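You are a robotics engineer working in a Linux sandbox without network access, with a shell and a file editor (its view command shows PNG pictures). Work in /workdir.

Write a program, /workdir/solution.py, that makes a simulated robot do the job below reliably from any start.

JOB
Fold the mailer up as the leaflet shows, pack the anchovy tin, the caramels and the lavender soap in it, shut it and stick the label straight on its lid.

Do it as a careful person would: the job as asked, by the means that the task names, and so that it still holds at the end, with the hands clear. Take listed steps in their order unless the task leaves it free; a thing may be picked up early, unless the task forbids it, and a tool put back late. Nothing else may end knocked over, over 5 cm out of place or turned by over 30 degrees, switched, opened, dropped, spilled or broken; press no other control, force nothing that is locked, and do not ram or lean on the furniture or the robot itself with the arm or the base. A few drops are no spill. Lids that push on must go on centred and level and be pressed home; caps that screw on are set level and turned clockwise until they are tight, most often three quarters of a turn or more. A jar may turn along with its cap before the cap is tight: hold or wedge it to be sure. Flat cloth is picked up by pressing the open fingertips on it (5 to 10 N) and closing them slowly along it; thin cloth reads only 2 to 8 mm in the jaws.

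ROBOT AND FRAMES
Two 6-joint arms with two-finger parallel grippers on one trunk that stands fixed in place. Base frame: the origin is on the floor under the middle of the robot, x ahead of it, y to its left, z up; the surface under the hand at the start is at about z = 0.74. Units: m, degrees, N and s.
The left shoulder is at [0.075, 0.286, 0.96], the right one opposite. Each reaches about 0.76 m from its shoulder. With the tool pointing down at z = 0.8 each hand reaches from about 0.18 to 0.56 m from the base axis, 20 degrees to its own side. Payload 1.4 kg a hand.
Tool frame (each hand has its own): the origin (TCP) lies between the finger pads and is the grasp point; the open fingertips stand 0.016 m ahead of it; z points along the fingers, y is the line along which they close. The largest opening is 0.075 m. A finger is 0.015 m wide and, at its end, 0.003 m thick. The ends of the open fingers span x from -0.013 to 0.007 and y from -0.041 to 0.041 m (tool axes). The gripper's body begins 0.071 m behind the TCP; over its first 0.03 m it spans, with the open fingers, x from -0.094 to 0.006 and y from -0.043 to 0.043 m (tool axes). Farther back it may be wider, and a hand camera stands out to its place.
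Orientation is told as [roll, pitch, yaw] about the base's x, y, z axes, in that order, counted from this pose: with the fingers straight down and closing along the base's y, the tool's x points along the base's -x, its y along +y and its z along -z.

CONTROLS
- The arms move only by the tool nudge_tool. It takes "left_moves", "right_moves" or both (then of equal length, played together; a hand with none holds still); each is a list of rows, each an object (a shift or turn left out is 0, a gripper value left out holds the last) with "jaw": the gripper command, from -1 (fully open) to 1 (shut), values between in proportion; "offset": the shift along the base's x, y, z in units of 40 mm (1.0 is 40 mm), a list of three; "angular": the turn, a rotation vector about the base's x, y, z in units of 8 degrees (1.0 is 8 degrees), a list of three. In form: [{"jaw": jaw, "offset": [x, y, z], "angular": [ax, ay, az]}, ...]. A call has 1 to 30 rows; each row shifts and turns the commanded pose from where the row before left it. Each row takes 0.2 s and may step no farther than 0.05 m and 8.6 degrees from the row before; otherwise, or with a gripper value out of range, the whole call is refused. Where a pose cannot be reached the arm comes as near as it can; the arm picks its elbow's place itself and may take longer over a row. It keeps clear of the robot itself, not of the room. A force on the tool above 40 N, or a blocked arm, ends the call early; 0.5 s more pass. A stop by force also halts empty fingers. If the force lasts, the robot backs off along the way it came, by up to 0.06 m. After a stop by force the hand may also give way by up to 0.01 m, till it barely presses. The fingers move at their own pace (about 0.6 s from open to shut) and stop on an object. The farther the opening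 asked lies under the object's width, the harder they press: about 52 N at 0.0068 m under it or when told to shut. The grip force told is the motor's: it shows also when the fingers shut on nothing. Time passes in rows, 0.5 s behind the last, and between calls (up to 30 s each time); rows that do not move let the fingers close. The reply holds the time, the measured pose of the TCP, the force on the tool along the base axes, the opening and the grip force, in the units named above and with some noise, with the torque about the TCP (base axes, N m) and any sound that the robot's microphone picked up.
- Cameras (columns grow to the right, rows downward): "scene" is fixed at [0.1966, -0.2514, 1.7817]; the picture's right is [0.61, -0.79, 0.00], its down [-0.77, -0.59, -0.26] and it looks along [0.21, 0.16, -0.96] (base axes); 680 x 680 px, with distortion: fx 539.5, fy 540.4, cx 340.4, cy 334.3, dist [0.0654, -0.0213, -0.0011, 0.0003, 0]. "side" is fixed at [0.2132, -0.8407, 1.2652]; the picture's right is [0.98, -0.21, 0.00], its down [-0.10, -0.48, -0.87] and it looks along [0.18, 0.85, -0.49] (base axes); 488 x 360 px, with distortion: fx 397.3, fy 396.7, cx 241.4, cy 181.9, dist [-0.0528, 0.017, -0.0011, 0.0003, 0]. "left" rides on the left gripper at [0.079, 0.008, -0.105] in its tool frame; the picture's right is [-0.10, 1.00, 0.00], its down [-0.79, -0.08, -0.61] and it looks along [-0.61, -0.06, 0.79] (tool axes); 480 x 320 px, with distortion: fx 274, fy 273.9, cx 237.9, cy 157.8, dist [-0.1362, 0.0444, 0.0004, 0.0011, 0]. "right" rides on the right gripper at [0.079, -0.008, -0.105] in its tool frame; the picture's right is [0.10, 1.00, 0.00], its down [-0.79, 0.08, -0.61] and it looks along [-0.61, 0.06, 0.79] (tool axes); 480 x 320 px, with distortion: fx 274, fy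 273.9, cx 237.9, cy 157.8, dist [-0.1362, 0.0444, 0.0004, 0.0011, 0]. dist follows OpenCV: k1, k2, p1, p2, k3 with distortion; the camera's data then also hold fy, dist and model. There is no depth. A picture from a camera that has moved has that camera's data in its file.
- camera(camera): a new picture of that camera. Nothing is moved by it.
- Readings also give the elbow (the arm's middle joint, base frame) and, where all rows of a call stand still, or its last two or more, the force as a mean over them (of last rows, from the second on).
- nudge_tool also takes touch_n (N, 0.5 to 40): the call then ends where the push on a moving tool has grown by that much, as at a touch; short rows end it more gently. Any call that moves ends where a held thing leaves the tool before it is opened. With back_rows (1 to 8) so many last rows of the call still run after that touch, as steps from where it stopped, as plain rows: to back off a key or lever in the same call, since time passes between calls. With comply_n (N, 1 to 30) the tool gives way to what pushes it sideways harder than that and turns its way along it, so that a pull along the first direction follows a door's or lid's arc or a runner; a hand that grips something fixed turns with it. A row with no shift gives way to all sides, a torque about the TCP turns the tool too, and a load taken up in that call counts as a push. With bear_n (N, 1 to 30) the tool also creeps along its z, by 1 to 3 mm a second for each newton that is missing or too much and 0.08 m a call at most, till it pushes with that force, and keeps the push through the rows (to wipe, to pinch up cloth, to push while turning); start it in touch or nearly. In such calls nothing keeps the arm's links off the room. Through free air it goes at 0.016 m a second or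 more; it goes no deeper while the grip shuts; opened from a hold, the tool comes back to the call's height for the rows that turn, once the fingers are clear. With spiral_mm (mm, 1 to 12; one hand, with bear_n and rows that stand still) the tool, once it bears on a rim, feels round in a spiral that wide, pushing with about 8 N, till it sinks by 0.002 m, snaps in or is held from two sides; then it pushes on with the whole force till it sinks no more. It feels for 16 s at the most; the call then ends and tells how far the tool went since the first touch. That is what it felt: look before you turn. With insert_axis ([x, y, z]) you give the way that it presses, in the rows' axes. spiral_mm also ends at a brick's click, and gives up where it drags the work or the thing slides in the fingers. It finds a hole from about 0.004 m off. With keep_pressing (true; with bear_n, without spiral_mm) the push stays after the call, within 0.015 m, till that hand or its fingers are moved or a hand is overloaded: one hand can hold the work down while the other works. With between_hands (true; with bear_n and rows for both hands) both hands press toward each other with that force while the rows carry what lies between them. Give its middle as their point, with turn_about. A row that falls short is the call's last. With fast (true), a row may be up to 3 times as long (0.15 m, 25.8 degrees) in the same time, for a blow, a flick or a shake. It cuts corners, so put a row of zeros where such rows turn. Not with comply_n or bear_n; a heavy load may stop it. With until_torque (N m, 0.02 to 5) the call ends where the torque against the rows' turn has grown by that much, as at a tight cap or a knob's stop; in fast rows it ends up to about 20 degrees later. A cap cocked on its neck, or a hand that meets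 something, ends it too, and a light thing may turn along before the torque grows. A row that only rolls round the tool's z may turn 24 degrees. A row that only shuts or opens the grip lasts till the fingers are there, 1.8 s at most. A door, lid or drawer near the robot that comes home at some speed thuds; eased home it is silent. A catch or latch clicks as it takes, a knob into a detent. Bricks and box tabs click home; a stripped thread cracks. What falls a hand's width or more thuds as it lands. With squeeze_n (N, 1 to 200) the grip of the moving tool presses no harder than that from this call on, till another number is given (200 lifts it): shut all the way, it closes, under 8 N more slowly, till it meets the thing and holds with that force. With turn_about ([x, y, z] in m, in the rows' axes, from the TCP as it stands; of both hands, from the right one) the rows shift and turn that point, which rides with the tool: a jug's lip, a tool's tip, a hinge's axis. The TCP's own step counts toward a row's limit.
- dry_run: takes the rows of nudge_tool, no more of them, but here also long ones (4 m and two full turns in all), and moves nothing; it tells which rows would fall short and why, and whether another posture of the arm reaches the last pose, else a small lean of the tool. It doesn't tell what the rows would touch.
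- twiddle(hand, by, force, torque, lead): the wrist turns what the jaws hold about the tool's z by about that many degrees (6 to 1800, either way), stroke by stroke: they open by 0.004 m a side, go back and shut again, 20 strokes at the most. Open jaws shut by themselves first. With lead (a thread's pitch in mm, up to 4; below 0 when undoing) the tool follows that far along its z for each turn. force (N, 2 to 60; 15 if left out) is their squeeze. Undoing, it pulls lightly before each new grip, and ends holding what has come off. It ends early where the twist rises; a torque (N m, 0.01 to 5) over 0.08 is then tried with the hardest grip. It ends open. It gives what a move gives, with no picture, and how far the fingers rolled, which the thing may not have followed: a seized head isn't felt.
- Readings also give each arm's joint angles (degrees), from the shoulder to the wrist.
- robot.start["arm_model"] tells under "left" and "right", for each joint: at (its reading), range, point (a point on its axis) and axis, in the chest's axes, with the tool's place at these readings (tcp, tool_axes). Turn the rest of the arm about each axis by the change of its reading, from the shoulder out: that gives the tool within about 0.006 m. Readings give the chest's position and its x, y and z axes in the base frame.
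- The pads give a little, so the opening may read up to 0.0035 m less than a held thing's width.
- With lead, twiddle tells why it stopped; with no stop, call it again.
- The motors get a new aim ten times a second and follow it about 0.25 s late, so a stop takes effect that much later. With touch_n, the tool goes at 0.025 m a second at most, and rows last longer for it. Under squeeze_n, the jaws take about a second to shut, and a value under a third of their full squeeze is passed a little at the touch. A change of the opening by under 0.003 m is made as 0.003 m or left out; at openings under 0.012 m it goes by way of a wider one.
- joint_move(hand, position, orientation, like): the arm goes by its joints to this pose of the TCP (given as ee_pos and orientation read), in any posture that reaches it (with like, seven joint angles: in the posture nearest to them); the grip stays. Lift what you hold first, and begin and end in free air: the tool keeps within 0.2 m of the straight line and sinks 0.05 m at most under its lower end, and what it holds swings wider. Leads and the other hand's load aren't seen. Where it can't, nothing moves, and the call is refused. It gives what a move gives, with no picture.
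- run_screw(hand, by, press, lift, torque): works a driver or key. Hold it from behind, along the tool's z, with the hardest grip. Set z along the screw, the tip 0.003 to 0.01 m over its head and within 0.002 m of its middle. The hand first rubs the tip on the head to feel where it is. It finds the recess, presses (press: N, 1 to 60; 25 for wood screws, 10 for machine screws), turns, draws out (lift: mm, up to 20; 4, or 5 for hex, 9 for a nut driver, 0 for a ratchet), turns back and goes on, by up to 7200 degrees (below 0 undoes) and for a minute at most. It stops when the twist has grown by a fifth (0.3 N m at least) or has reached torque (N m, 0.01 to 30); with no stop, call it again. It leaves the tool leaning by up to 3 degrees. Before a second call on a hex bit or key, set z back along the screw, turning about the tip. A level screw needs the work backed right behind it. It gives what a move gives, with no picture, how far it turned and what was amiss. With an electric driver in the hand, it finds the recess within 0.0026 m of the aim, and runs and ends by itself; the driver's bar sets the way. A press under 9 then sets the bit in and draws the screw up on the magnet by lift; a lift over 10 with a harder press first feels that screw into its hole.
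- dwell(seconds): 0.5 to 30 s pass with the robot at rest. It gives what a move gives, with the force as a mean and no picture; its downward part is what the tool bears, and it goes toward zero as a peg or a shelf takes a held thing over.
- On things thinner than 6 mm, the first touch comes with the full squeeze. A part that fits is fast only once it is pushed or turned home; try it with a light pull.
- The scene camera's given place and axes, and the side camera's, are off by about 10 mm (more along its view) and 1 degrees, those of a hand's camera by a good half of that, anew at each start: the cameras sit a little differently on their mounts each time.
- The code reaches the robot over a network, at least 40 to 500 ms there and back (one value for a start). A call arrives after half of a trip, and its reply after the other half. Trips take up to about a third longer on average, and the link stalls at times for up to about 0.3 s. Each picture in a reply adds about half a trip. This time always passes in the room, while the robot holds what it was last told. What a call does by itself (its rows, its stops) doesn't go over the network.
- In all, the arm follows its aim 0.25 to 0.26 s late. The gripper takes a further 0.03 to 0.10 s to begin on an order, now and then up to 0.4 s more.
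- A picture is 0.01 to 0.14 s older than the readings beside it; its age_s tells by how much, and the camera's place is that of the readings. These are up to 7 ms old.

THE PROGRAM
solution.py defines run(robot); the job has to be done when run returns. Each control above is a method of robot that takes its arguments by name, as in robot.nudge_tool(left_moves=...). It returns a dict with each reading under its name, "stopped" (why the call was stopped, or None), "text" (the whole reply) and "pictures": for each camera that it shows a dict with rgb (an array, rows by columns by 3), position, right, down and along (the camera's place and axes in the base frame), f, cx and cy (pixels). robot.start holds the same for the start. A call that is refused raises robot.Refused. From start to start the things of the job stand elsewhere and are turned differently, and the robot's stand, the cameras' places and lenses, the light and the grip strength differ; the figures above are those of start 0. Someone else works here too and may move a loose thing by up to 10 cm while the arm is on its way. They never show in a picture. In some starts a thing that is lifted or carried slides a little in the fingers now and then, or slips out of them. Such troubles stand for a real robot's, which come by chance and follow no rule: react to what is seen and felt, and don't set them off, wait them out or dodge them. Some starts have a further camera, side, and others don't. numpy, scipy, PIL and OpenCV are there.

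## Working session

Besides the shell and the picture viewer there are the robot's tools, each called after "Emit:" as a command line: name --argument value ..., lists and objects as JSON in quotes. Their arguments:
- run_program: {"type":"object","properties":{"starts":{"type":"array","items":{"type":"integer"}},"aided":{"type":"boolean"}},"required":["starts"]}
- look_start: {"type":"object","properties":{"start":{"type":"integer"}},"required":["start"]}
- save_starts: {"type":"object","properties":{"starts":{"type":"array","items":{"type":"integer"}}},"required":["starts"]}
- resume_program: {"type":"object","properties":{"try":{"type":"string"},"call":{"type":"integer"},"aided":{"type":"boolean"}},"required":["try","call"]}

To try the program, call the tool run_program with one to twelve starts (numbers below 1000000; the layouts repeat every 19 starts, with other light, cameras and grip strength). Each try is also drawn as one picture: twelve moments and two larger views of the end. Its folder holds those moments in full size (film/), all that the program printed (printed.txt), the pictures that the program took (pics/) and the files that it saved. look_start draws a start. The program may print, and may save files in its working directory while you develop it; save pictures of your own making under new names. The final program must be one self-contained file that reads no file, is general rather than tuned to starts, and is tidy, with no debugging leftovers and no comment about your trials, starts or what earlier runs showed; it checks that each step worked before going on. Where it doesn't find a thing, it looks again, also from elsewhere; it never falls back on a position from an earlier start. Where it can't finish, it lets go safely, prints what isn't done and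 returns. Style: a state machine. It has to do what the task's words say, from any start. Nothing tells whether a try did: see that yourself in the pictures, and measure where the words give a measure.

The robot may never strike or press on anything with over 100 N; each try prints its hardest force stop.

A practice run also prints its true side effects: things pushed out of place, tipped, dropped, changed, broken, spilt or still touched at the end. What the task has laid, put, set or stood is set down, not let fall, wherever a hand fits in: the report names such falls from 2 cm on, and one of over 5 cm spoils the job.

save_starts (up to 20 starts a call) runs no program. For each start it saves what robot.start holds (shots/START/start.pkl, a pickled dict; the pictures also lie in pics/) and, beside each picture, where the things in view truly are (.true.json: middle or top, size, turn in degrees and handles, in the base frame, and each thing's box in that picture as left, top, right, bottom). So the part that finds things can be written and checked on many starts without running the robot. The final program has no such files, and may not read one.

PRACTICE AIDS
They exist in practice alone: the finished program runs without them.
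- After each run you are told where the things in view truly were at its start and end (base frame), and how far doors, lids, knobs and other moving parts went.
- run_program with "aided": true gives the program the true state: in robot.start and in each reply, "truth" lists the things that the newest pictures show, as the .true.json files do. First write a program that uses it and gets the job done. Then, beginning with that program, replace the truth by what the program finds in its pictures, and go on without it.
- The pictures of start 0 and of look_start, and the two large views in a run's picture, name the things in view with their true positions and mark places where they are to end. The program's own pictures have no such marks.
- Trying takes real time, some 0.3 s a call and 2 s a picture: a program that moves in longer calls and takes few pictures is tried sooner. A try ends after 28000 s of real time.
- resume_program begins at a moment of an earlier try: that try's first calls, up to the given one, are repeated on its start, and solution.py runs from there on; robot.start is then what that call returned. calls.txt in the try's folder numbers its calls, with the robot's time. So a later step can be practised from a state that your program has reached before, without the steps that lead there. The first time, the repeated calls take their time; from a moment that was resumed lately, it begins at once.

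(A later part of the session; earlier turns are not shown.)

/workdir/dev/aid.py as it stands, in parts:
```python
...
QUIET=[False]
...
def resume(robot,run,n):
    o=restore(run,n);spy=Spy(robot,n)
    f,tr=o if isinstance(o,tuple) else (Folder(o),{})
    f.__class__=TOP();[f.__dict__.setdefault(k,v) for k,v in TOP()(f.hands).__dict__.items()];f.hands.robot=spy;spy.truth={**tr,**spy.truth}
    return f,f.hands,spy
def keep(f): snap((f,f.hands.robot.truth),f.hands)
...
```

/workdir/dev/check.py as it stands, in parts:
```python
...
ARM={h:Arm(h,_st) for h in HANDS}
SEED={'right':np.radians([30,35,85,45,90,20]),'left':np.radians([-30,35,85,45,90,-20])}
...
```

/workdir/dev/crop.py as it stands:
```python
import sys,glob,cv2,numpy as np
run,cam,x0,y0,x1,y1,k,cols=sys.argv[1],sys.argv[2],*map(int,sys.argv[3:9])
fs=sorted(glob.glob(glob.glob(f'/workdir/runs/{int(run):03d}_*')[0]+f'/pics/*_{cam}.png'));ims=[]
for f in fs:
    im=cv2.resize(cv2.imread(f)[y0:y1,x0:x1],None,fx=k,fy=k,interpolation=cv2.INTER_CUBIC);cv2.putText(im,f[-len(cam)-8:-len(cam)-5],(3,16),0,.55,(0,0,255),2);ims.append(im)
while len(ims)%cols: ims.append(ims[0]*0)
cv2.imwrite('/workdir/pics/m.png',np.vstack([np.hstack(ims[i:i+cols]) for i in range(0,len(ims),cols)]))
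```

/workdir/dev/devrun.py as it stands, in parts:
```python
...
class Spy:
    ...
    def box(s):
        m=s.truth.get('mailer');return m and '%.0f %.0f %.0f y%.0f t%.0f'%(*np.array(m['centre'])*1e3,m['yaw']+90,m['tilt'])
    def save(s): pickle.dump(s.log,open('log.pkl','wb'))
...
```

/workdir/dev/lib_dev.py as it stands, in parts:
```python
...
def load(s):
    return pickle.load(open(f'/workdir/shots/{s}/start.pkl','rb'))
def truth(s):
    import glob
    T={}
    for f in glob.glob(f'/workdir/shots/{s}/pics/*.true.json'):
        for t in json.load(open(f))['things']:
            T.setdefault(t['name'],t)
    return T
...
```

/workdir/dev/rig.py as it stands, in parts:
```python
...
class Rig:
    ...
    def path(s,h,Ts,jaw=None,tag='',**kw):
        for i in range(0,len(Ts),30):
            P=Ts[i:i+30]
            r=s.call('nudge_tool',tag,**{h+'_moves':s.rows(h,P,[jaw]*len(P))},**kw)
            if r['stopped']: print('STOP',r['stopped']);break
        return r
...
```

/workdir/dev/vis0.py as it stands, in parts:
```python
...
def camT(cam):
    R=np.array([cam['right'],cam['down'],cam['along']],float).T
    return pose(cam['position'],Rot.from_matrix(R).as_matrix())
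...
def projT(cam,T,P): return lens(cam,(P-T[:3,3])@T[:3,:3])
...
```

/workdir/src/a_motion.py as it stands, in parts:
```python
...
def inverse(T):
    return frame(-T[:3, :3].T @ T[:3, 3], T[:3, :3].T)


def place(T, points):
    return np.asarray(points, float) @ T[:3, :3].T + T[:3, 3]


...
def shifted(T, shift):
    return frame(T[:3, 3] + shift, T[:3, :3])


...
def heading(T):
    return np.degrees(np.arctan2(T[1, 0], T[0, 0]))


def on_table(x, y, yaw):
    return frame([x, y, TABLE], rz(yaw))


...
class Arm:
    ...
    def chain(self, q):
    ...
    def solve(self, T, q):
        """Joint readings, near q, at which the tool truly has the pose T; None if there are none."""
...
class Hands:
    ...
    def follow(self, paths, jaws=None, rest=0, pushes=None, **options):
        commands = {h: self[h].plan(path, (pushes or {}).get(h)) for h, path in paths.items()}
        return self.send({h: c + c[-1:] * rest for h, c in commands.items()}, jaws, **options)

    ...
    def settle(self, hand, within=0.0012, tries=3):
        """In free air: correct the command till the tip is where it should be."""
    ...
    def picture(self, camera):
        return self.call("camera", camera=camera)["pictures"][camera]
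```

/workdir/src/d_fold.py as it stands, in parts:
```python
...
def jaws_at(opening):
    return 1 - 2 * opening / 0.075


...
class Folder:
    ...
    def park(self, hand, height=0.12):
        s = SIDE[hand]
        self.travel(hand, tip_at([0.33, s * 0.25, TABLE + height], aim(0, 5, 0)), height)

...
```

Emit:
resume_program --try "runs/065_start5" --call 765 --aided true

```text
start 5: the program ran to its end; ended at 1388 s after 24 calls; force stops 0; side effects: gp label is still touched; picture: runs/066_start5/film.png
truly, at the start (base frame, m): mailer middle [0.387, -0.059, 0.741], turned -102.0 degrees; anchovy tin middle [0.393, 0.273, 0.749], turned -74.0 degrees; mailer inside top [0.391, -0.06, 0.743], turned -102.0 degrees; caramels middle [0.613, 0.199, 0.749], turned 107.0 degrees; lavender soap middle [0.326, -0.37, 0.749], turned 77.0 degrees; label middle [0.448, -0.416, 0.815], turned -95.0 degrees; mailer left front ear middle [0.326, 0.078, 0.741], turned to -0.0 degrees (shut 90.0, open 0.0); mailer front wall middle [0.299, -0.04, 0.741], turned to 0.0 degrees (shut 90.0, open 0.0); mailer left outer wall middle [0.415, 0.068, 0.741], turned to -0.0 degrees (shut 90.0, open 0.0); mailer right front ear middle [0.274, -0.159, 0.741], turned to -0.0 degrees (shut 90.0, open 0.0); mailer left wall top middle [0.422, 0.102, 0.741], turned to 0.0 degrees (shut 90.0, open 0.0); mailer right outer wall middle [0.359, -0.186, 0.741], turned to -0.0 degrees (shut 90.0, open 0.0); mailer right wall top middle [0.352, -0.22, 0.741], turned to 0.0 degrees (shut 90.0, open 0.0); mailer left inner wall middle [0.429, 0.135, 0.741], turned to 0.0 degrees (shut 90.0, open 0.0); mailer right inner wall middle [0.345, -0.254, 0.741], turned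 to 0.0 degrees (shut 90.0, open 0.0); mailer right back ear middle [0.448, -0.197, 0.741], turned to 0.0 degrees (shut 90.0, open 0.0)
truly, at the end (base frame, m): label middle [0.364, -0.032, 0.885], turned -97.0 degrees; mailer lid middle [0.371, -0.009, 0.802], turned to 91.1 degrees (shut 90.0, open 0.0); mailer right wall top middle [0.358, -0.103, 0.804], turned to 92.2 degrees (shut 90.0, open 0.0); mailer front wall middle [0.312, -0.001, 0.773], turned to 89.2 degrees (shut 90.0, open 0.0); mailer tuck flap middle [0.315, -0.001, 0.772], turned to 88.5 degrees (shut 90.0, open 0.0); mailer right lid wing middle [0.36, -0.095, 0.779], turned to 91.7 degrees (shut 90.0, open 0.0); mailer right front ear middle [0.325, -0.099, 0.772], turned to 89.5 degrees (shut 90.0, open 0.0); mailer left wall top middle [0.384, 0.085, 0.804], turned to 93.0 degrees (shut 90.0, open 0.0); mailer right inner wall middle [0.359, -0.1, 0.773], turned to 87.1 degrees (shut 90.0, open 0.0); mailer right outer wall middle [0.358, -0.107, 0.773], turned to 89.6 degrees (shut 90.0, open 0.0); mailer back wall middle [0.429, -0.017, 0.773], turned to 91.2 degrees (shut 90.0, open 0.0); mailer left lid wing middle [0.384, 0.077, 0.779], turned to 91.1 degrees (shut 90.0, open 0.0); mailer left inner wall middle [0.384, 0.081, 0.773], turned to 86.4 degrees (shut 90.0, open 0.0); mailer left outer wall middle [0.385, 0.088, 0.773], turned to 89.6 degrees (shut 90.0, open 0.0); label feeder middle [0.484, -0.419, 0.777], turned -95.0 degrees
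truly, parts that move: mailer left front ear turns from 90 (shut) to 0 (open) degrees: -0 at the start, -0 to -0 on the way, -0 at the end; mailer front wall turns from 90 (shut) to 0 (open) degrees: 0 at the start, 0 to 89.2 on the way, 89.2 at the end; mailer left outer wall turns from 90 (shut) to 0 (open) degrees: -0 at the start, -0 to 89.6 on the way, 89.6 at the end; mailer right front ear turns from 90 (shut) to 0 (open) degrees: -0 at the start, -0 to 89.5 on the way, 89.5 at the end; mailer left wall top turns from 90 (shut) to 0 (open) degrees: 0 at the start, 0 to 93 on the way, 93 at the end; mailer right outer wall turns from 90 (shut) to 0 (open) degrees: -0 at the start, -0 to 89.6 on the way, 89.6 at the end; mailer right wall top turns from 90 (shut) to 0 (open) degrees: 0 at the start, 0 to 92.2 on the way, 92.2 at the end; mailer left inner wall turns from 90 (shut) to 0 (open) degrees: 0 at the start, 0 to 86.4 on the way, 86.4 at the end
774 at  [-0. -0. 75.] [91. 92.  0.] yaw 0 0 [0.815, 0.816] | tip [-29.9   2.   74. ] o 30.8 0.1 371 -9 741 y-8 t0
777 pinched  [ 3.1 -0.7 84. ] [91. 92.  0.] yaw 0 0 [0.815, 0.834] | tip [-26.7   2.1  78.4] o 0.4 19.3 371 -9 741 y-8 t0
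780 up 20  [-5.  -0.4 93. ] [91. 92.  0.] yaw 0 21 [0.815, 0.851] | tip [-31.9   1.9  96.8] o 0.4 18.6 371 -9 741 y-8 t0
783 up 50  [-11.   0. 107.] [91. 92.  0.] yaw 1 44 [0.815, 0.878] | tip [-29.6   1.9 125.3] o 0.4 19.4 371 -9 741 y-8 t0
786 up 90  [ -7.1   0.4 151. ] [91. 92.  0.] yaw 1 40 [0.862, 0.92] | tip [-27.4   2.1 169.3] o 0.4 19.6 371 -9 741 y-8 t0
--- snapshot at call 786
789 over  [ -3.7 -23.8 145. ] [91. 92.  0.] yaw 1 42 [0.855, 0.915] | tip [-21.8 -22.1 164.8] o 0.4 19.4 371 -9 741 y-8 t0
--- snapshot at call 789
```

```bash
cd /workdir; python3 dev/crop.py 66 side 130 90 488 330 1 3; cp pics/m.png pics/a.png; python3 dev/crop.py 66 right 61 40 419 280 1 3; python3 -c "
import cv2,numpy as np;cv2.imwrite('pics/m.png',np.vstack([cv2.imread('pics/a.png'),cv2.imread('pics/m.png')]))"
```

```text
(no output)
```

View /workdir/pics/m.png

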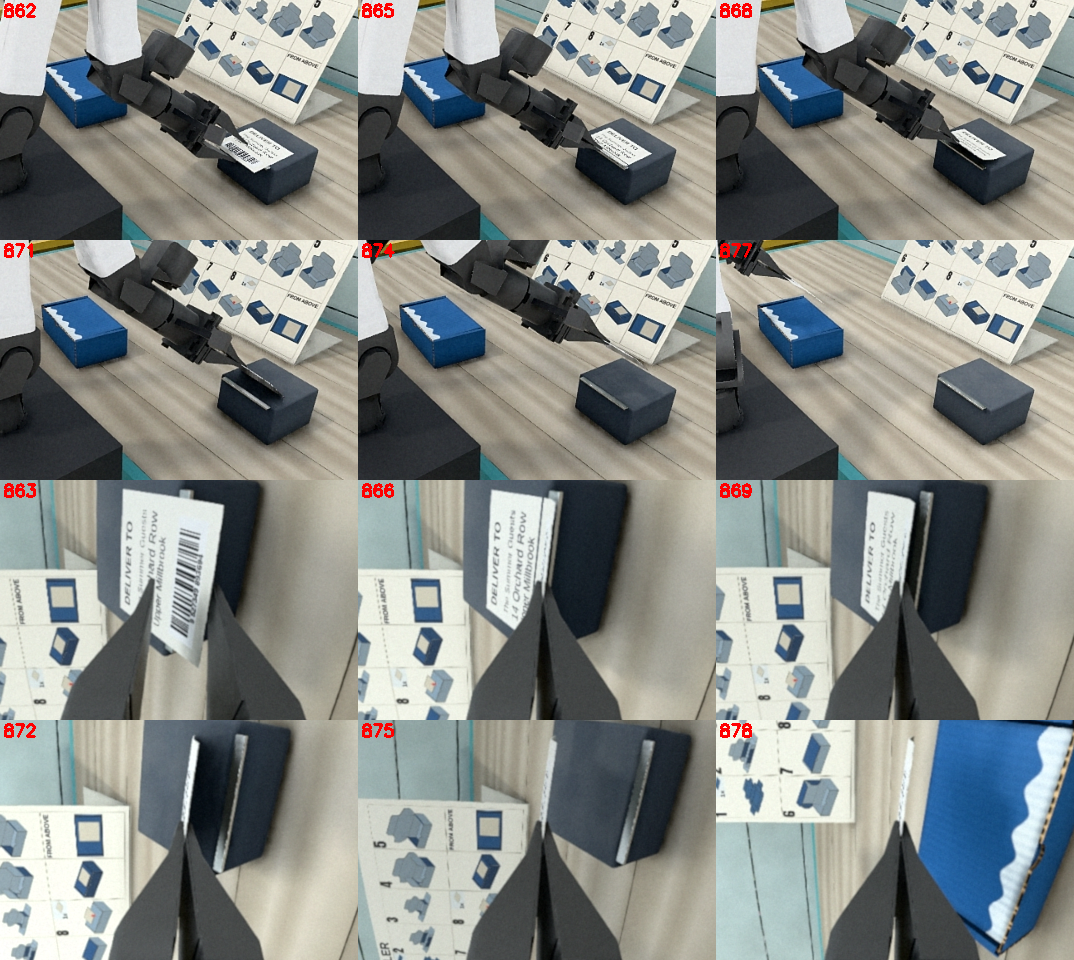

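```bash
cd /workdir; cat > solution.py <<'E'
import sys; sys.path.insert(0,'/workdir/dev')
from aid import *
def run(robot):
    QUIET[0]=True
    f,hs,spy=resume(robot,66,789)
    def lab(t,cams=('side','right')):
        for c in cams: hs.picture(c)
        x=spy.truth['label'];a=hs['right'];print(spy.n,t,'' if 'label' in spy.fresh else '?',place(inverse(F),x['centre'])*1e3,'yaw %.0f'%(x['yaw']+90-heading(F)),x['tilt'],x['foot_top_z'],'| tip',place(inverse(F),a.tip)*1e3,'o %.1f'%(a.opening*1e3),hs.reply['right_grip_force'],spy.box(),spy.truth['mailer lid']['now'])
    try:
        F=f.box
        R=lambda t:aim(0,t,0)@DOWN@aim(90,0,-15)
        arc=lambda a,r=0.073:f.at([0.048-r*np.cos(np.radians(a)),-0.02,0.0657+r*np.sin(np.radians(a))],R(55))
        hs.go('right',shifted(arc(42),0.008*UP),step=0.008,rest=1,free=True);hs.settle('right');lab('above',['side'])
        hs.follow({'right':[arc(a) for a in np.linspace(42,22,8)]},rest=1);lab('22')
        hs.follow({'right':[arc(a) for a in np.linspace(22,3,8)]},rest=1,pushes={'right':-1.5*UP});lab('3');keep(f)
        hs.go('right',shifted(arc(3),f.way([0.004,0,0.006])),step=0.002,jaw=jaws_at(0.014),squeeze_n=200,rest=2);lab('open')
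        hs.go('right',shifted(arc(3),f.way([-0.012,0,0.008])),step=0.002,rest=2);lab('back 16')
        hs.go('right',shifted(arc(3),f.way([-0.035,0,0.012])),step=0.003,rest=2);lab('back 40')
        f.park('right');lab('parked');keep(f)
    except Trouble as e: print('TROUBLE',e)
    finally: spy.save()
E
```

```text
(no output)
```

Emit:
resume_program --try "runs/066_start5" --call 789 --aided true

```text
start 5: the program ran to its end; ended at 1417 s after 25 calls; force stops 0; side effects: none; picture: runs/067_start5/film.png
truly, at the start (base frame, m): mailer middle [0.387, -0.059, 0.741], turned -102.0 degrees; anchovy tin middle [0.393, 0.273, 0.749], turned -74.0 degrees; mailer inside top [0.391, -0.06, 0.743], turned -102.0 degrees; caramels middle [0.613, 0.199, 0.749], turned 107.0 degrees; lavender soap middle [0.326, -0.37, 0.749], turned 77.0 degrees; label middle [0.448, -0.416, 0.815], turned -95.0 degrees; mailer left front ear middle [0.326, 0.078, 0.741], turned to -0.0 degrees (shut 90.0, open 0.0); mailer front wall middle [0.299, -0.04, 0.741], turned to 0.0 degrees (shut 90.0, open 0.0); mailer left outer wall middle [0.415, 0.068, 0.741], turned to -0.0 degrees (shut 90.0, open 0.0); mailer right front ear middle [0.274, -0.159, 0.741], turned to -0.0 degrees (shut 90.0, open 0.0); mailer left wall top middle [0.422, 0.102, 0.741], turned to 0.0 degrees (shut 90.0, open 0.0); mailer right outer wall middle [0.359, -0.186, 0.741], turned to -0.0 degrees (shut 90.0, open 0.0); mailer right wall top middle [0.352, -0.22, 0.741], turned to 0.0 degrees (shut 90.0, open 0.0); mailer left inner wall middle [0.429, 0.135, 0.741], turned to 0.0 degrees (shut 90.0, open 0.0); mailer right inner wall middle [0.345, -0.254, 0.741],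 turned to 0.0 degrees (shut 90.0, open 0.0); mailer right back ear middle [0.448, -0.197, 0.741], turned to 0.0 degrees (shut 90.0, open 0.0)
truly, at the end (base frame, m): label middle [0.369, -0.029, 0.804], turned -98.0 degrees; mailer right wall top middle [0.357, -0.103, 0.804], turned to 92.2 degrees (shut 90.0, open 0.0); mailer right outer wall middle [0.356, -0.107, 0.773], turned to 89.6 degrees (shut 90.0, open 0.0); mailer right lid wing middle [0.359, -0.095, 0.779], turned to 91.7 degrees (shut 90.0, open 0.0); mailer left wall top middle [0.383, 0.085, 0.804], turned to 93.0 degrees (shut 90.0, open 0.0); mailer left outer wall middle [0.383, 0.089, 0.773], turned to 89.6 degrees (shut 90.0, open 0.0); mailer left inner wall middle [0.382, 0.081, 0.773], turned to 86.4 degrees (shut 90.0, open 0.0); mailer left lid wing middle [0.382, 0.077, 0.779], turned to 91.1 degrees (shut 90.0, open 0.0); label feeder middle [0.484, -0.419, 0.777], turned -95.0 degrees; mailer lid middle [0.37, -0.009, 0.802], turned to 91.0 degrees (shut 90.0, open 0.0); mailer front wall middle [0.311, -0.001, 0.773], turned to 89.2 degrees (shut 90.0, open 0.0); mailer back wall middle [0.428, -0.017, 0.773], turned to 91.2 degrees (shut 90.0, open 0.0)
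truly, parts that move: mailer left front ear turns from 90 (shut) to 0 (open) degrees: -0 at the start, -0 to -0 on the way, -0 at the end; mailer front wall turns from 90 (shut) to 0 (open) degrees: 0 at the start, 0 to 89.2 on the way, 89.2 at the end; mailer left outer wall turns from 90 (shut) to 0 (open) degrees: -0 at the start, -0 to 89.6 on the way, 89.6 at the end; mailer right front ear turns from 90 (shut) to 0 (open) degrees: -0 at the start, -0 to 89.5 on the way, 89.5 at the end; mailer left wall top turns from 90 (shut) to 0 (open) degrees: 0 at the start, 0 to 93 on the way, 93 at the end; mailer right outer wall turns from 90 (shut) to 0 (open) degrees: -0 at the start, -0 to 89.6 on the way, 89.6 at the end; mailer right wall top turns from 90 (shut) to 0 (open) degrees: 0 at the start, 0 to 92.2 on the way, 92.2 at the end; mailer left inner wall turns from 90 (shut) to 0 (open) degrees: 0 at the start, 0 to 86.4 on the way, 86.4 at the end
794 above  [ 13.1 -21.4 104. ] yaw 0 42 [0.814, 0.874] | tip [ -6.3 -21.2 124.3] o 0.4 19.2 371 -9 741 y-8 t0 91.1
797 22  [  7.7 -19.1  85. ] yaw 0 24 [0.806, 0.845] | tip [-18.  -19.5  95.1] o 0.4 19.1 371 -9 741 y-8 t0 91.1
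800 3  [  3.8 -19.7  72. ] yaw 0 3 [0.803, 0.822] | tip [-23.7 -20.2  71.5] o 0.4 19.4 370 -9 741 y-8 t0 91.1
--- snapshot at call 800
803 open  [  2.8 -19.8  71. ] yaw 0 2 [0.803, 0.818] | tip [-20.5 -20.7  74.4] o 14.4 0.0 370 -9 741 y-8 t0 91.1
806 back 16  [  1.8 -19.9  67. ] yaw 0 2 [0.803, 0.811] | tip [-36.2 -24.   76.5] o 14.4 0.1 370 -9 741 y-8 t0 91.1
809 back 40  [  0.8 -20.1  64. ] yaw 0 2 [0.802, 0.806] | tip [-58.1 -21.   80.9] o 14.4 0.0 370 -9 741 y-8 t0 91.0
814 parked  [  0.8 -20.1  64. ] yaw 0 2 [0.802, 0.806] | tip [  -8.9 -244.4  117.9] o 14.4 0.1 370 -9 741 y-8 t0 91.0
--- snapshot at call 814
```

```bash
cd /workdir; python3 dev/crop.py 67 side 130 90 310 240 2 4; cp pics/m.png pics/a.png; python3 dev/crop.py 67 right 120 40 360 240 1 6; python3 -c "
import cv2,numpy as np;cv2.imwrite('pics/m.png',np.vstack([cv2.imread('pics/a.png'),cv2.imread('pics/m.png')]))"
```

```text
(no output)
```

View /workdir/pics/m.png

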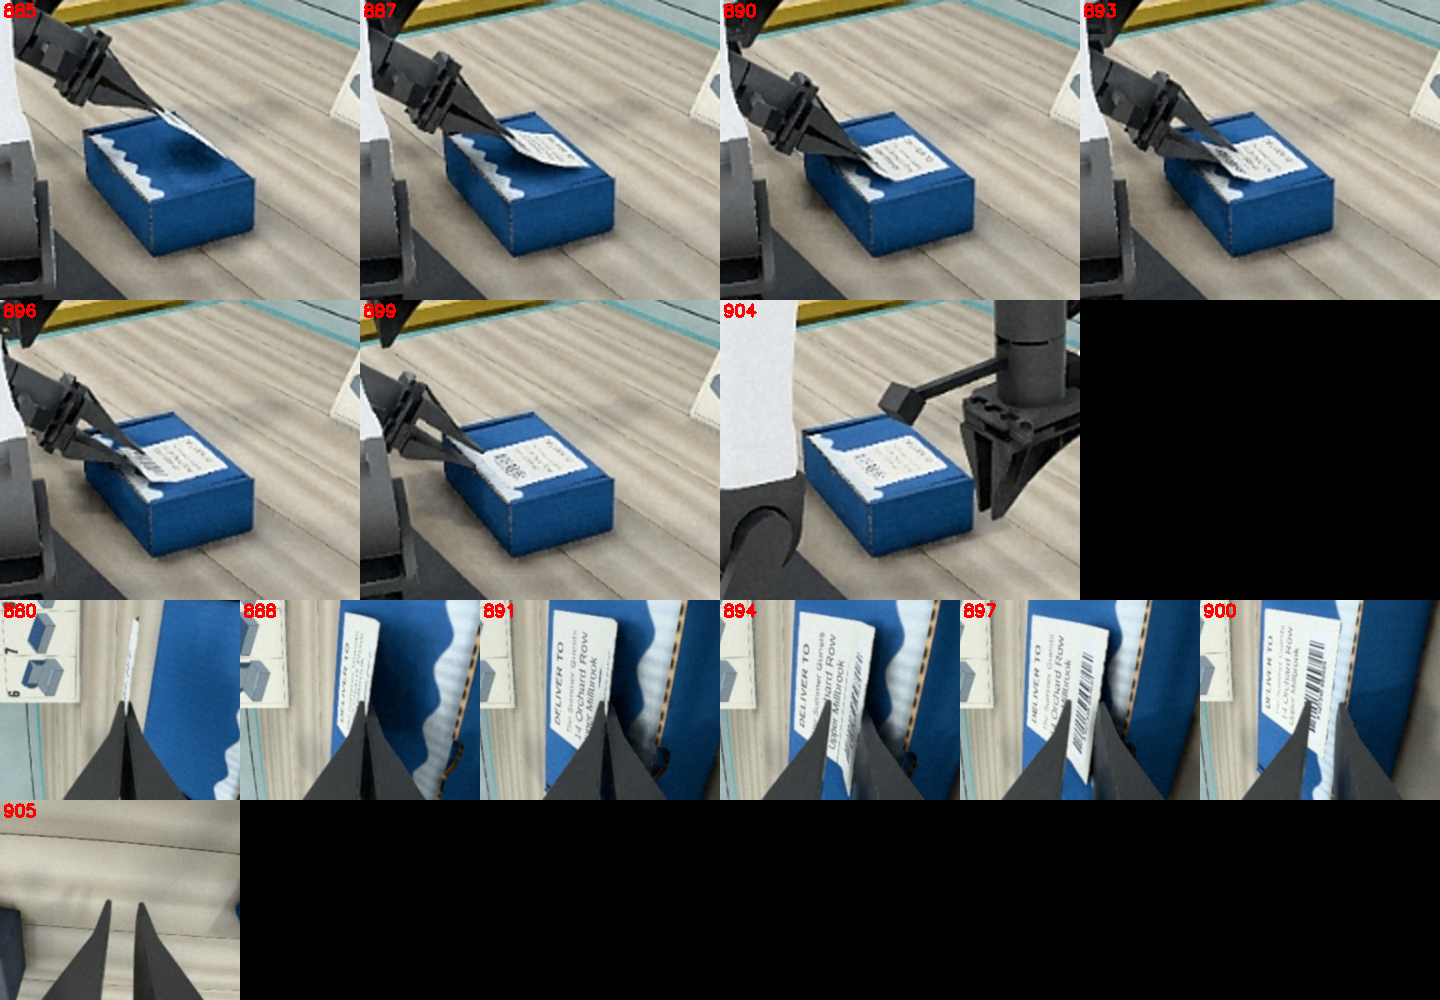

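```bash
cd /workdir; cat dev/lay.py; python3 - <<'E'
import json,glob,pickle,numpy as np
for s in range(19):
    st=pickle.load(open(f'shots/{s}/start.pkl','rb'));z=set()
    for f in glob.glob(f'shots/{s}/pics/*.true.json'):
        t=json.load(open(f));t=t if isinstance(t,list) else t.get('things',t)
        z|={x['foot_top_z'][0] for x in t if 'foot_top_z' in x and x['name']!='label'}
    print(s,z,list(st['pictures']),np.round(st['pictures']['scene']['position'],2),st['pictures']['scene']['rgb'].shape,int(st['pictures']['scene']['f']),'side' in st['pictures'] and np.round(st['pictures']['side']['position'],2),st['left_ee_pos'],st['right_ee_pos'])
print(st['pictures']['left'].keys())
E
```

```text
from aid import *
import json,cv2
def things(s):
    t={}
    for fn in glob.glob(f'/workdir/shots/{s}/pics/*.true.json'):
        for x in json.load(open(fn))['things']: t[x['name']]=x
    return t
if __name__=='__main__':
    ims=[];k=240
    for s in range(19):
        t=things(s);im=np.full((250,340,3),255,np.uint8);px=lambda P:np.int32(np.c_[170-P[:,1]*k,262-P[:,0]*k])
        m=t['mailer'];B=on_table(*m['centre'][:2],m['yaw']+90)
        for n,p in PANELS.items():
            cv2.fillPoly(im,[px(place(B,np.c_[p[3],0*p[3][:,0]]))],(255,170,120) if n in('lid','tuck') else (255,200,170))
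            cv2.polylines(im,[px(place(on_table(.38,0,0),np.c_[p[3],0*p[3][:,0]]))],True,(170,170,170))
        o=[]
        for n,x in t.items():
            if n.startswith('mailer') or 'size' not in x: continue
            a,b=np.array(x['size'][:2])/2;T=on_table(*x['centre'][:2],x['yaw'])
            if n=='label': a=b=.042
            cv2.fillPoly(im,[px(place(T,[[a,b,0],[a,-b,0],[-a,-b,0],[-a,b,0]]))],{'anch':(0,200,230),'cara':(0,0,220),'lave':(200,0,160),'labe':(90,90,90) if 'feeder' in n else (0,200,0)}.get(n[:4],(0,0,0)))
            o.append(f"{n[:4] if 'feed' not in n else 'feed'} {x['centre'][0]:.2f} {x['centre'][1]:.2f} {x['yaw']:.0f} r{np.hypot(x['centre'][0]-.075,abs(x['centre'][1])-.286):.2f}")
        for sg in(1,-1): cv2.circle(im,tuple(px(np.array([[.075,.286*sg]]))[0].tolist()),int(.5*k),(200,220,200))
        cv2.putText(im,str(s),(4,18),0,.6,(0,0,0),2);cv2.rectangle(im,(0,0),(339,249),(0,0,0));ims.append(im);print(s,' | '.join(sorted(o)))
    ims.append(ims[0]*0)
    cv2.imwrite('/workdir/pics/m.png',np.vstack([np.hstack(ims[i:i+4]) for i in range(0,20,4)]))
0 {0.74} ['scene', 'right', 'left', 'side'] [ 0.2  -0.25  1.78] (680, 680, 3) 539 [ 0.21 -0.84  1.27] [0.2648, 0.0651, 1.0112] [0.3504, -0.1804, 0.9535]
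1 {0.74} ['scene', 'right', 'left', 'side'] [ 0.13 -0.17  2.08] (680, 680, 3) 902 [ 0.13 -0.92  1.39] [0.2705, 0.3606, 1.0072] [0.2667, 0.0313, 0.9545]
2 {0.74} ['scene', 'right', 'left', 'side'] [ 0.11 -0.15  2.12] (680, 680, 3) 908 [ 0.16 -0.75  1.08] [0.3276, 0.2223, 0.9535] [0.3219, -0.076, 0.9542]
3 {0.74} ['scene', 'right', 'left', 'side'] [0.4  0.18 2.09] (680, 680, 3) 875 [0.3  0.74 1.16] [0.2548, 0.0943, 1.0108] [0.2978, -0.1476, 1.0155]
4 {0.74} ['scene', 'right', 'left', 'side'] [ 0.15 -0.18  1.8 ] (680, 680, 3) 531 [ 0.33 -0.81  1.19] [0.2894, 0.1695, 0.9961] [0.2682, -0.0411, 0.9536]
5 {0.74} ['scene', 'right', 'left', 'side'] [ 0.61 -0.28  1.74] (680, 680, 3) 583 [-0.09 -0.74  1.23] [0.2694, 0.0511, 0.9547] [0.2869, -0.1694, 0.9992]
6 {0.74} ['scene', 'right', 'left', 'side'] [0.13 0.43 2.17] (680, 680, 3) 764 [ 0.   -1.15  1.11] [0.2596, 0.5843, 0.9528] [0.2961, -0.4057, 0.9507]
7 {0.74} ['scene', 'right', 'left', 'side'] [ 0.48 -0.15  1.83] (680, 680, 3) 688 [0.06 0.81 1.06] [0.2935, 0.1611, 1.0194] [0.3598, -0.4697, 0.9535]
8 {0.74} ['scene', 'right', 'left', 'side'] [0.17 0.12 2.2 ] (680, 680, 3) 857 [ 0.28 -1.14  1.36] [0.3484, 0.268, 0.9528] [0.269, -0.0363, 0.9751]
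9 {0.74} ['scene', 'right', 'left', 'side'] [ 0.3  -0.44  1.77] (680, 680, 3) 621 [0.23 0.79 1.15] [0.2494, 0.1068, 1.0176] [0.32, -0.5272, 0.9545]
10 {0.74} ['scene', 'right', 'left', 'side'] [0.3  0.02 1.88] (680, 680, 3) 657 [ 0.33 -0.83  1.06] [0.3341, 0.374, 0.9537] [0.306, -0.3771, 0.9525]
11 {0.74} ['scene', 'right', 'left', 'side'] [0.16 0.29 1.86] (680, 680, 3) 504 [0.09 1.04 1.07] [0.2167, 0.5008, 1.0107] [0.2977, -0.4116, 0.9851]
12 {0.74} ['scene', 'right', 'left', 'side'] [ 0.13 -0.06  1.71] (680, 680, 3) 602 [0.16 0.8  1.24] [0.2778, 0.1894, 1.007] [0.2591, -0.0862, 1.0124]
13 {0.74} ['scene', 'right', 'left', 'side'] [0.25 0.32 1.83] (680, 680, 3) 580 [0.05 0.95 1.1 ] [0.3203, 0.2354, 0.9525] [0.301, -0.3915, 0.9784]
14 {0.74} ['scene', 'right', 'left', 'side'] [0.27 0.13 1.83] (680, 680, 3) 554 [ 0.25 -0.72  1.27] [0.2976, 0.5553, 0.9527] [0.3166, -0.0959, 0.954]
15 {0.74} ['scene', 'right', 'left', 'side'] [ 0.29 -0.25  1.8 ] (680, 680, 3) 552 [0.13 0.76 1.19] [0.312, 0.1129, 0.9909] [0.2574, -0.4725, 0.9852]
16 {0.74} ['scene', 'right', 'left', 'side'] [ 0.23 -0.01  1.86] (680, 680, 3) 537 [0.11 0.98 1.16] [0.3465, 0.2806, 0.9527] [0.2959, -0.4057, 0.982]
17 {0.74} ['scene', 'right', 'left', 'side'] [ 0.51 -0.02  2.18] (680, 680, 3) 743 [ 0.16 -1.23  1.25] [0.3215, 0.0838, 0.9538] [0.355, -0.171, 0.9537]
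18 {0.74} ['scene', 'right', 'left', 'side'] [0.3  0.32 1.78] (680, 680, 3) 567 [ 0.27 -0.74  1.23] [0.2226, 0.5029, 0.9876] [0.2675, -0.0484, 0.9971]
dict_keys(['position', 'right', 'down', 'along', 'f', 'cx', 'cy', 'fy', 'dist', 'model', 'age_s', 'rgb'])
```

```bash
cd /workdir/dev; cat > lay2.py <<'E'
from lay import *
import vis0
def ortho(cam,res=0.004,z=0.74):
    X,Y=np.meshgrid(np.arange(1.0,0.1,-res),np.arange(0.72,-0.66,-res),indexing='ij')
    uv=vis0.projT(cam,vis0.camT(cam),np.stack([X,Y,X*0+z],-1)).astype(np.float32)
    return cv2.remap(cam['rgb'][...,::-1].copy(),uv[...,0],uv[...,1],cv2.INTER_AREA)
if __name__=='__main__':
    ims=[]
    for s in range(19):
        st=pickle.load(open(f'/workdir/shots/{s}/start.pkl','rb'));im=ortho(st['pictures']['scene']);px=lambda P:np.int32(np.c_[(0.72-P[:,1])/.004,(1-P[:,0])/.004])
        for n,p in PANELS.items(): cv2.polylines(im,[px(place(on_table(.38,0,0),np.c_[p[3],0*p[3][:,0]]))],True,(0,0,255))
        cv2.putText(im,str(s),(4,18),0,.6,(0,0,255),2);ims.append(im)
    ims.append(ims[0]*0)
    cv2.imwrite('/workdir/pics/m.png',np.vstack([np.hstack(ims[i:i+4]) for i in range(0,20,4)]))
E
python3 lay2.py
```

```text
(no output)
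```

View /workdir/pics/m.png

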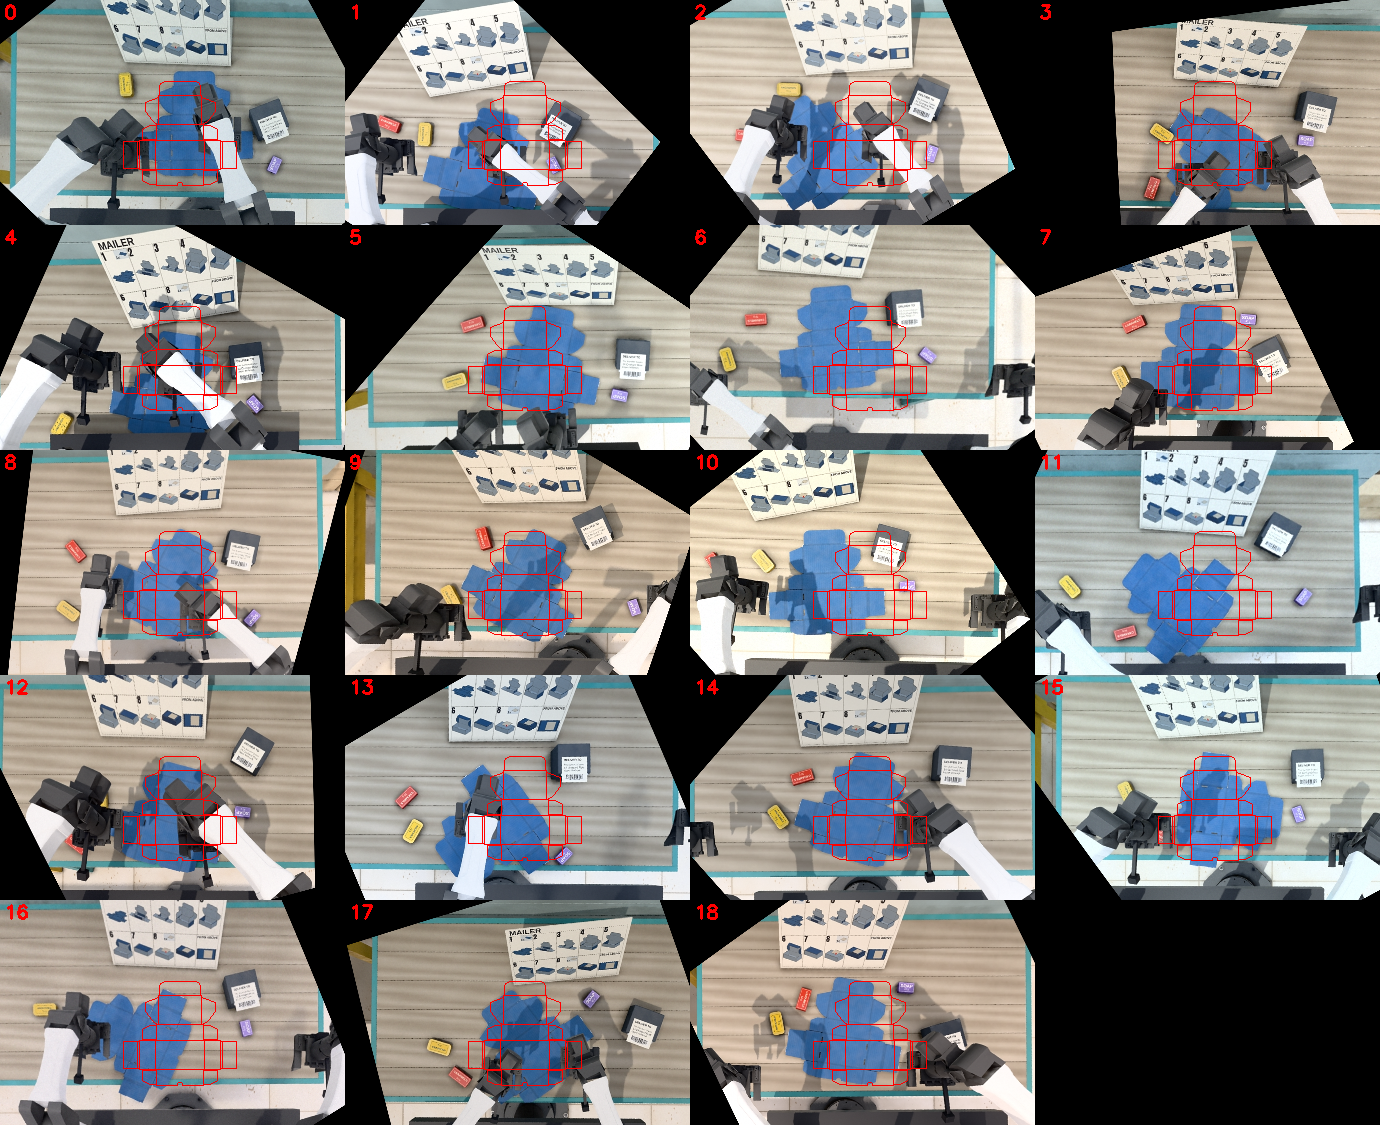

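```bash
cd /workdir/dev; python3 - <<'E'
from check import *
np.set_printoptions(precision=4,suppress=True)
for h in HANDS:
    a=ARM[h];print(h,np.degrees(a.limits).T)
    for q in ([0,0,90,0,90,0],[10,20,70,30,80,15]):
        T,p,ax=a.chain(np.radians(q));print(q);print(np.c_[p,ax]);print(T[:3])
import timeit
a=ARM['right'];q=SEED['right'];T=a.chain(q+0.05)[0]
print(timeit.timeit(lambda:a.solve(T,q),number=100)*10,'ms', timeit.timeit(lambda:a.chain(q),number=100)*10,len(BALLS))
for s in (0,1,2):
    st=pickle.load(open(f'/workdir/shots/{s}/start.pkl','rb'));b=Arm('right',st);T,p,ax=b.chain(np.radians([0,0,90,0,90,0]));print(s,p.ravel(),T[:3,3])
E
```

```text
left [[-148.  -88.    2.  -88.    2. -118.]
 [ 173.  118.  175.   88.  178.  118.]]
[0, 0, 90, 0, 90, 0]
[[ 0.0599  0.2999  0.919   0.      0.     -1.    ]
 [ 0.0799  0.2999  0.9599 -0.0001  1.      0.    ]
 [ 0.0799  0.2999  1.2239 -0.0001  1.     -0.    ]
 [ 0.325   0.2999  1.2839 -0.0001  1.     -0.    ]
 [ 0.399   0.2999  1.3233  0.0002  0.      1.    ]
 [ 0.4343  0.2999  1.2839 -1.     -0.0001  0.0002]]
[[-0.0002 -0.0001  1.      0.5653]
 [-0.      1.      0.0001  0.3   ]
 [-1.     -0.     -0.0002  1.2399]]
[10, 20, 70, 30, 80, 15]
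[[ 0.0599  0.2999  0.919   0.      0.     -1.    ]
 [ 0.0796  0.2965  0.9599  0.1736  0.9848  0.    ]
 [ 0.1685  0.2808  1.208   0.1736  0.9848 -0.    ]
 [ 0.4099  0.2382  1.268   0.1736  0.9848  0.    ]
 [ 0.4924  0.2237  1.2651  0.4926 -0.0868  0.8659]
 [ 0.5016  0.2158  1.2136 -0.8097  0.319   0.4926]]
[[-0.5584  0.1806  0.8097  0.5831]
 [-0.1604  0.9341 -0.319   0.167 ]
 [-0.8139 -0.308  -0.4926  1.1132]]
right [[-148.  -88.    2.  -88.    2. -118.]
 [ 173.  118.  175.   88.  178.  118.]]
[0, 0, 90, 0, 90, 0]
[[ 0.0599 -0.3001  0.919   0.      0.      1.    ]
 [ 0.0798 -0.3001  0.9599  0.      1.      0.    ]
 [ 0.0799 -0.3001  1.2239  0.      1.      0.    ]
 [ 0.3249 -0.3001  1.2839  0.      1.      0.    ]
 [ 0.3989 -0.3001  1.3235  0.0001 -0.     -1.    ]
 [ 0.4342 -0.3001  1.2839  1.     -0.0001  0.0002]]
[[ 0.0002  0.0001  1.      0.5652]
 [-0.      1.     -0.0001 -0.3001]
 [-1.     -0.      0.0002  1.24  ]]
[10, 20, 70, 30, 80, 15]
[[ 0.0599 -0.3001  0.919   0.      0.      1.    ]
 [ 0.0795 -0.2966  0.9599 -0.1736  0.9848  0.    ]
 [ 0.1685 -0.281   1.208  -0.1736  0.9848 -0.    ]
 [ 0.4098 -0.2384  1.268  -0.1736  0.9848  0.    ]
 [ 0.4924 -0.2239  1.2652 -0.4923 -0.0868 -0.8661]
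 [ 0.5015 -0.216   1.2136  0.8099  0.319  -0.4923]]
[[-0.558  -0.1807  0.8099  0.5831]
 [ 0.1604  0.9341  0.319  -0.1672]
 [-0.8142  0.3079 -0.4923  1.1133]]
0.5812390699793468 ms 0.07730208999419119 116
0 [ 0.0599 -0.3001  0.9192  0.08   -0.3001  0.9601  0.0799 -0.3001  1.2241  0.3249 -0.3001  1.2841  0.3989 -0.3001  1.3236  0.4342 -0.3001  1.2842] [ 0.5652 -0.3002  1.2401]
1 [ 0.06   -0.3     0.919   0.08   -0.3     0.9599  0.08   -0.2999  1.2239  0.325  -0.3     1.2839  0.399  -0.3     1.3234  0.4343 -0.3     1.2839] [ 0.5653 -0.3     1.2399]
2 [ 0.06   -0.3     0.9191  0.08   -0.3     0.96    0.08   -0.3     1.224   0.325  -0.3     1.284   0.399  -0.3     1.3236  0.4343 -0.3     1.284 ] [ 0.5653 -0.3     1.2401]
```

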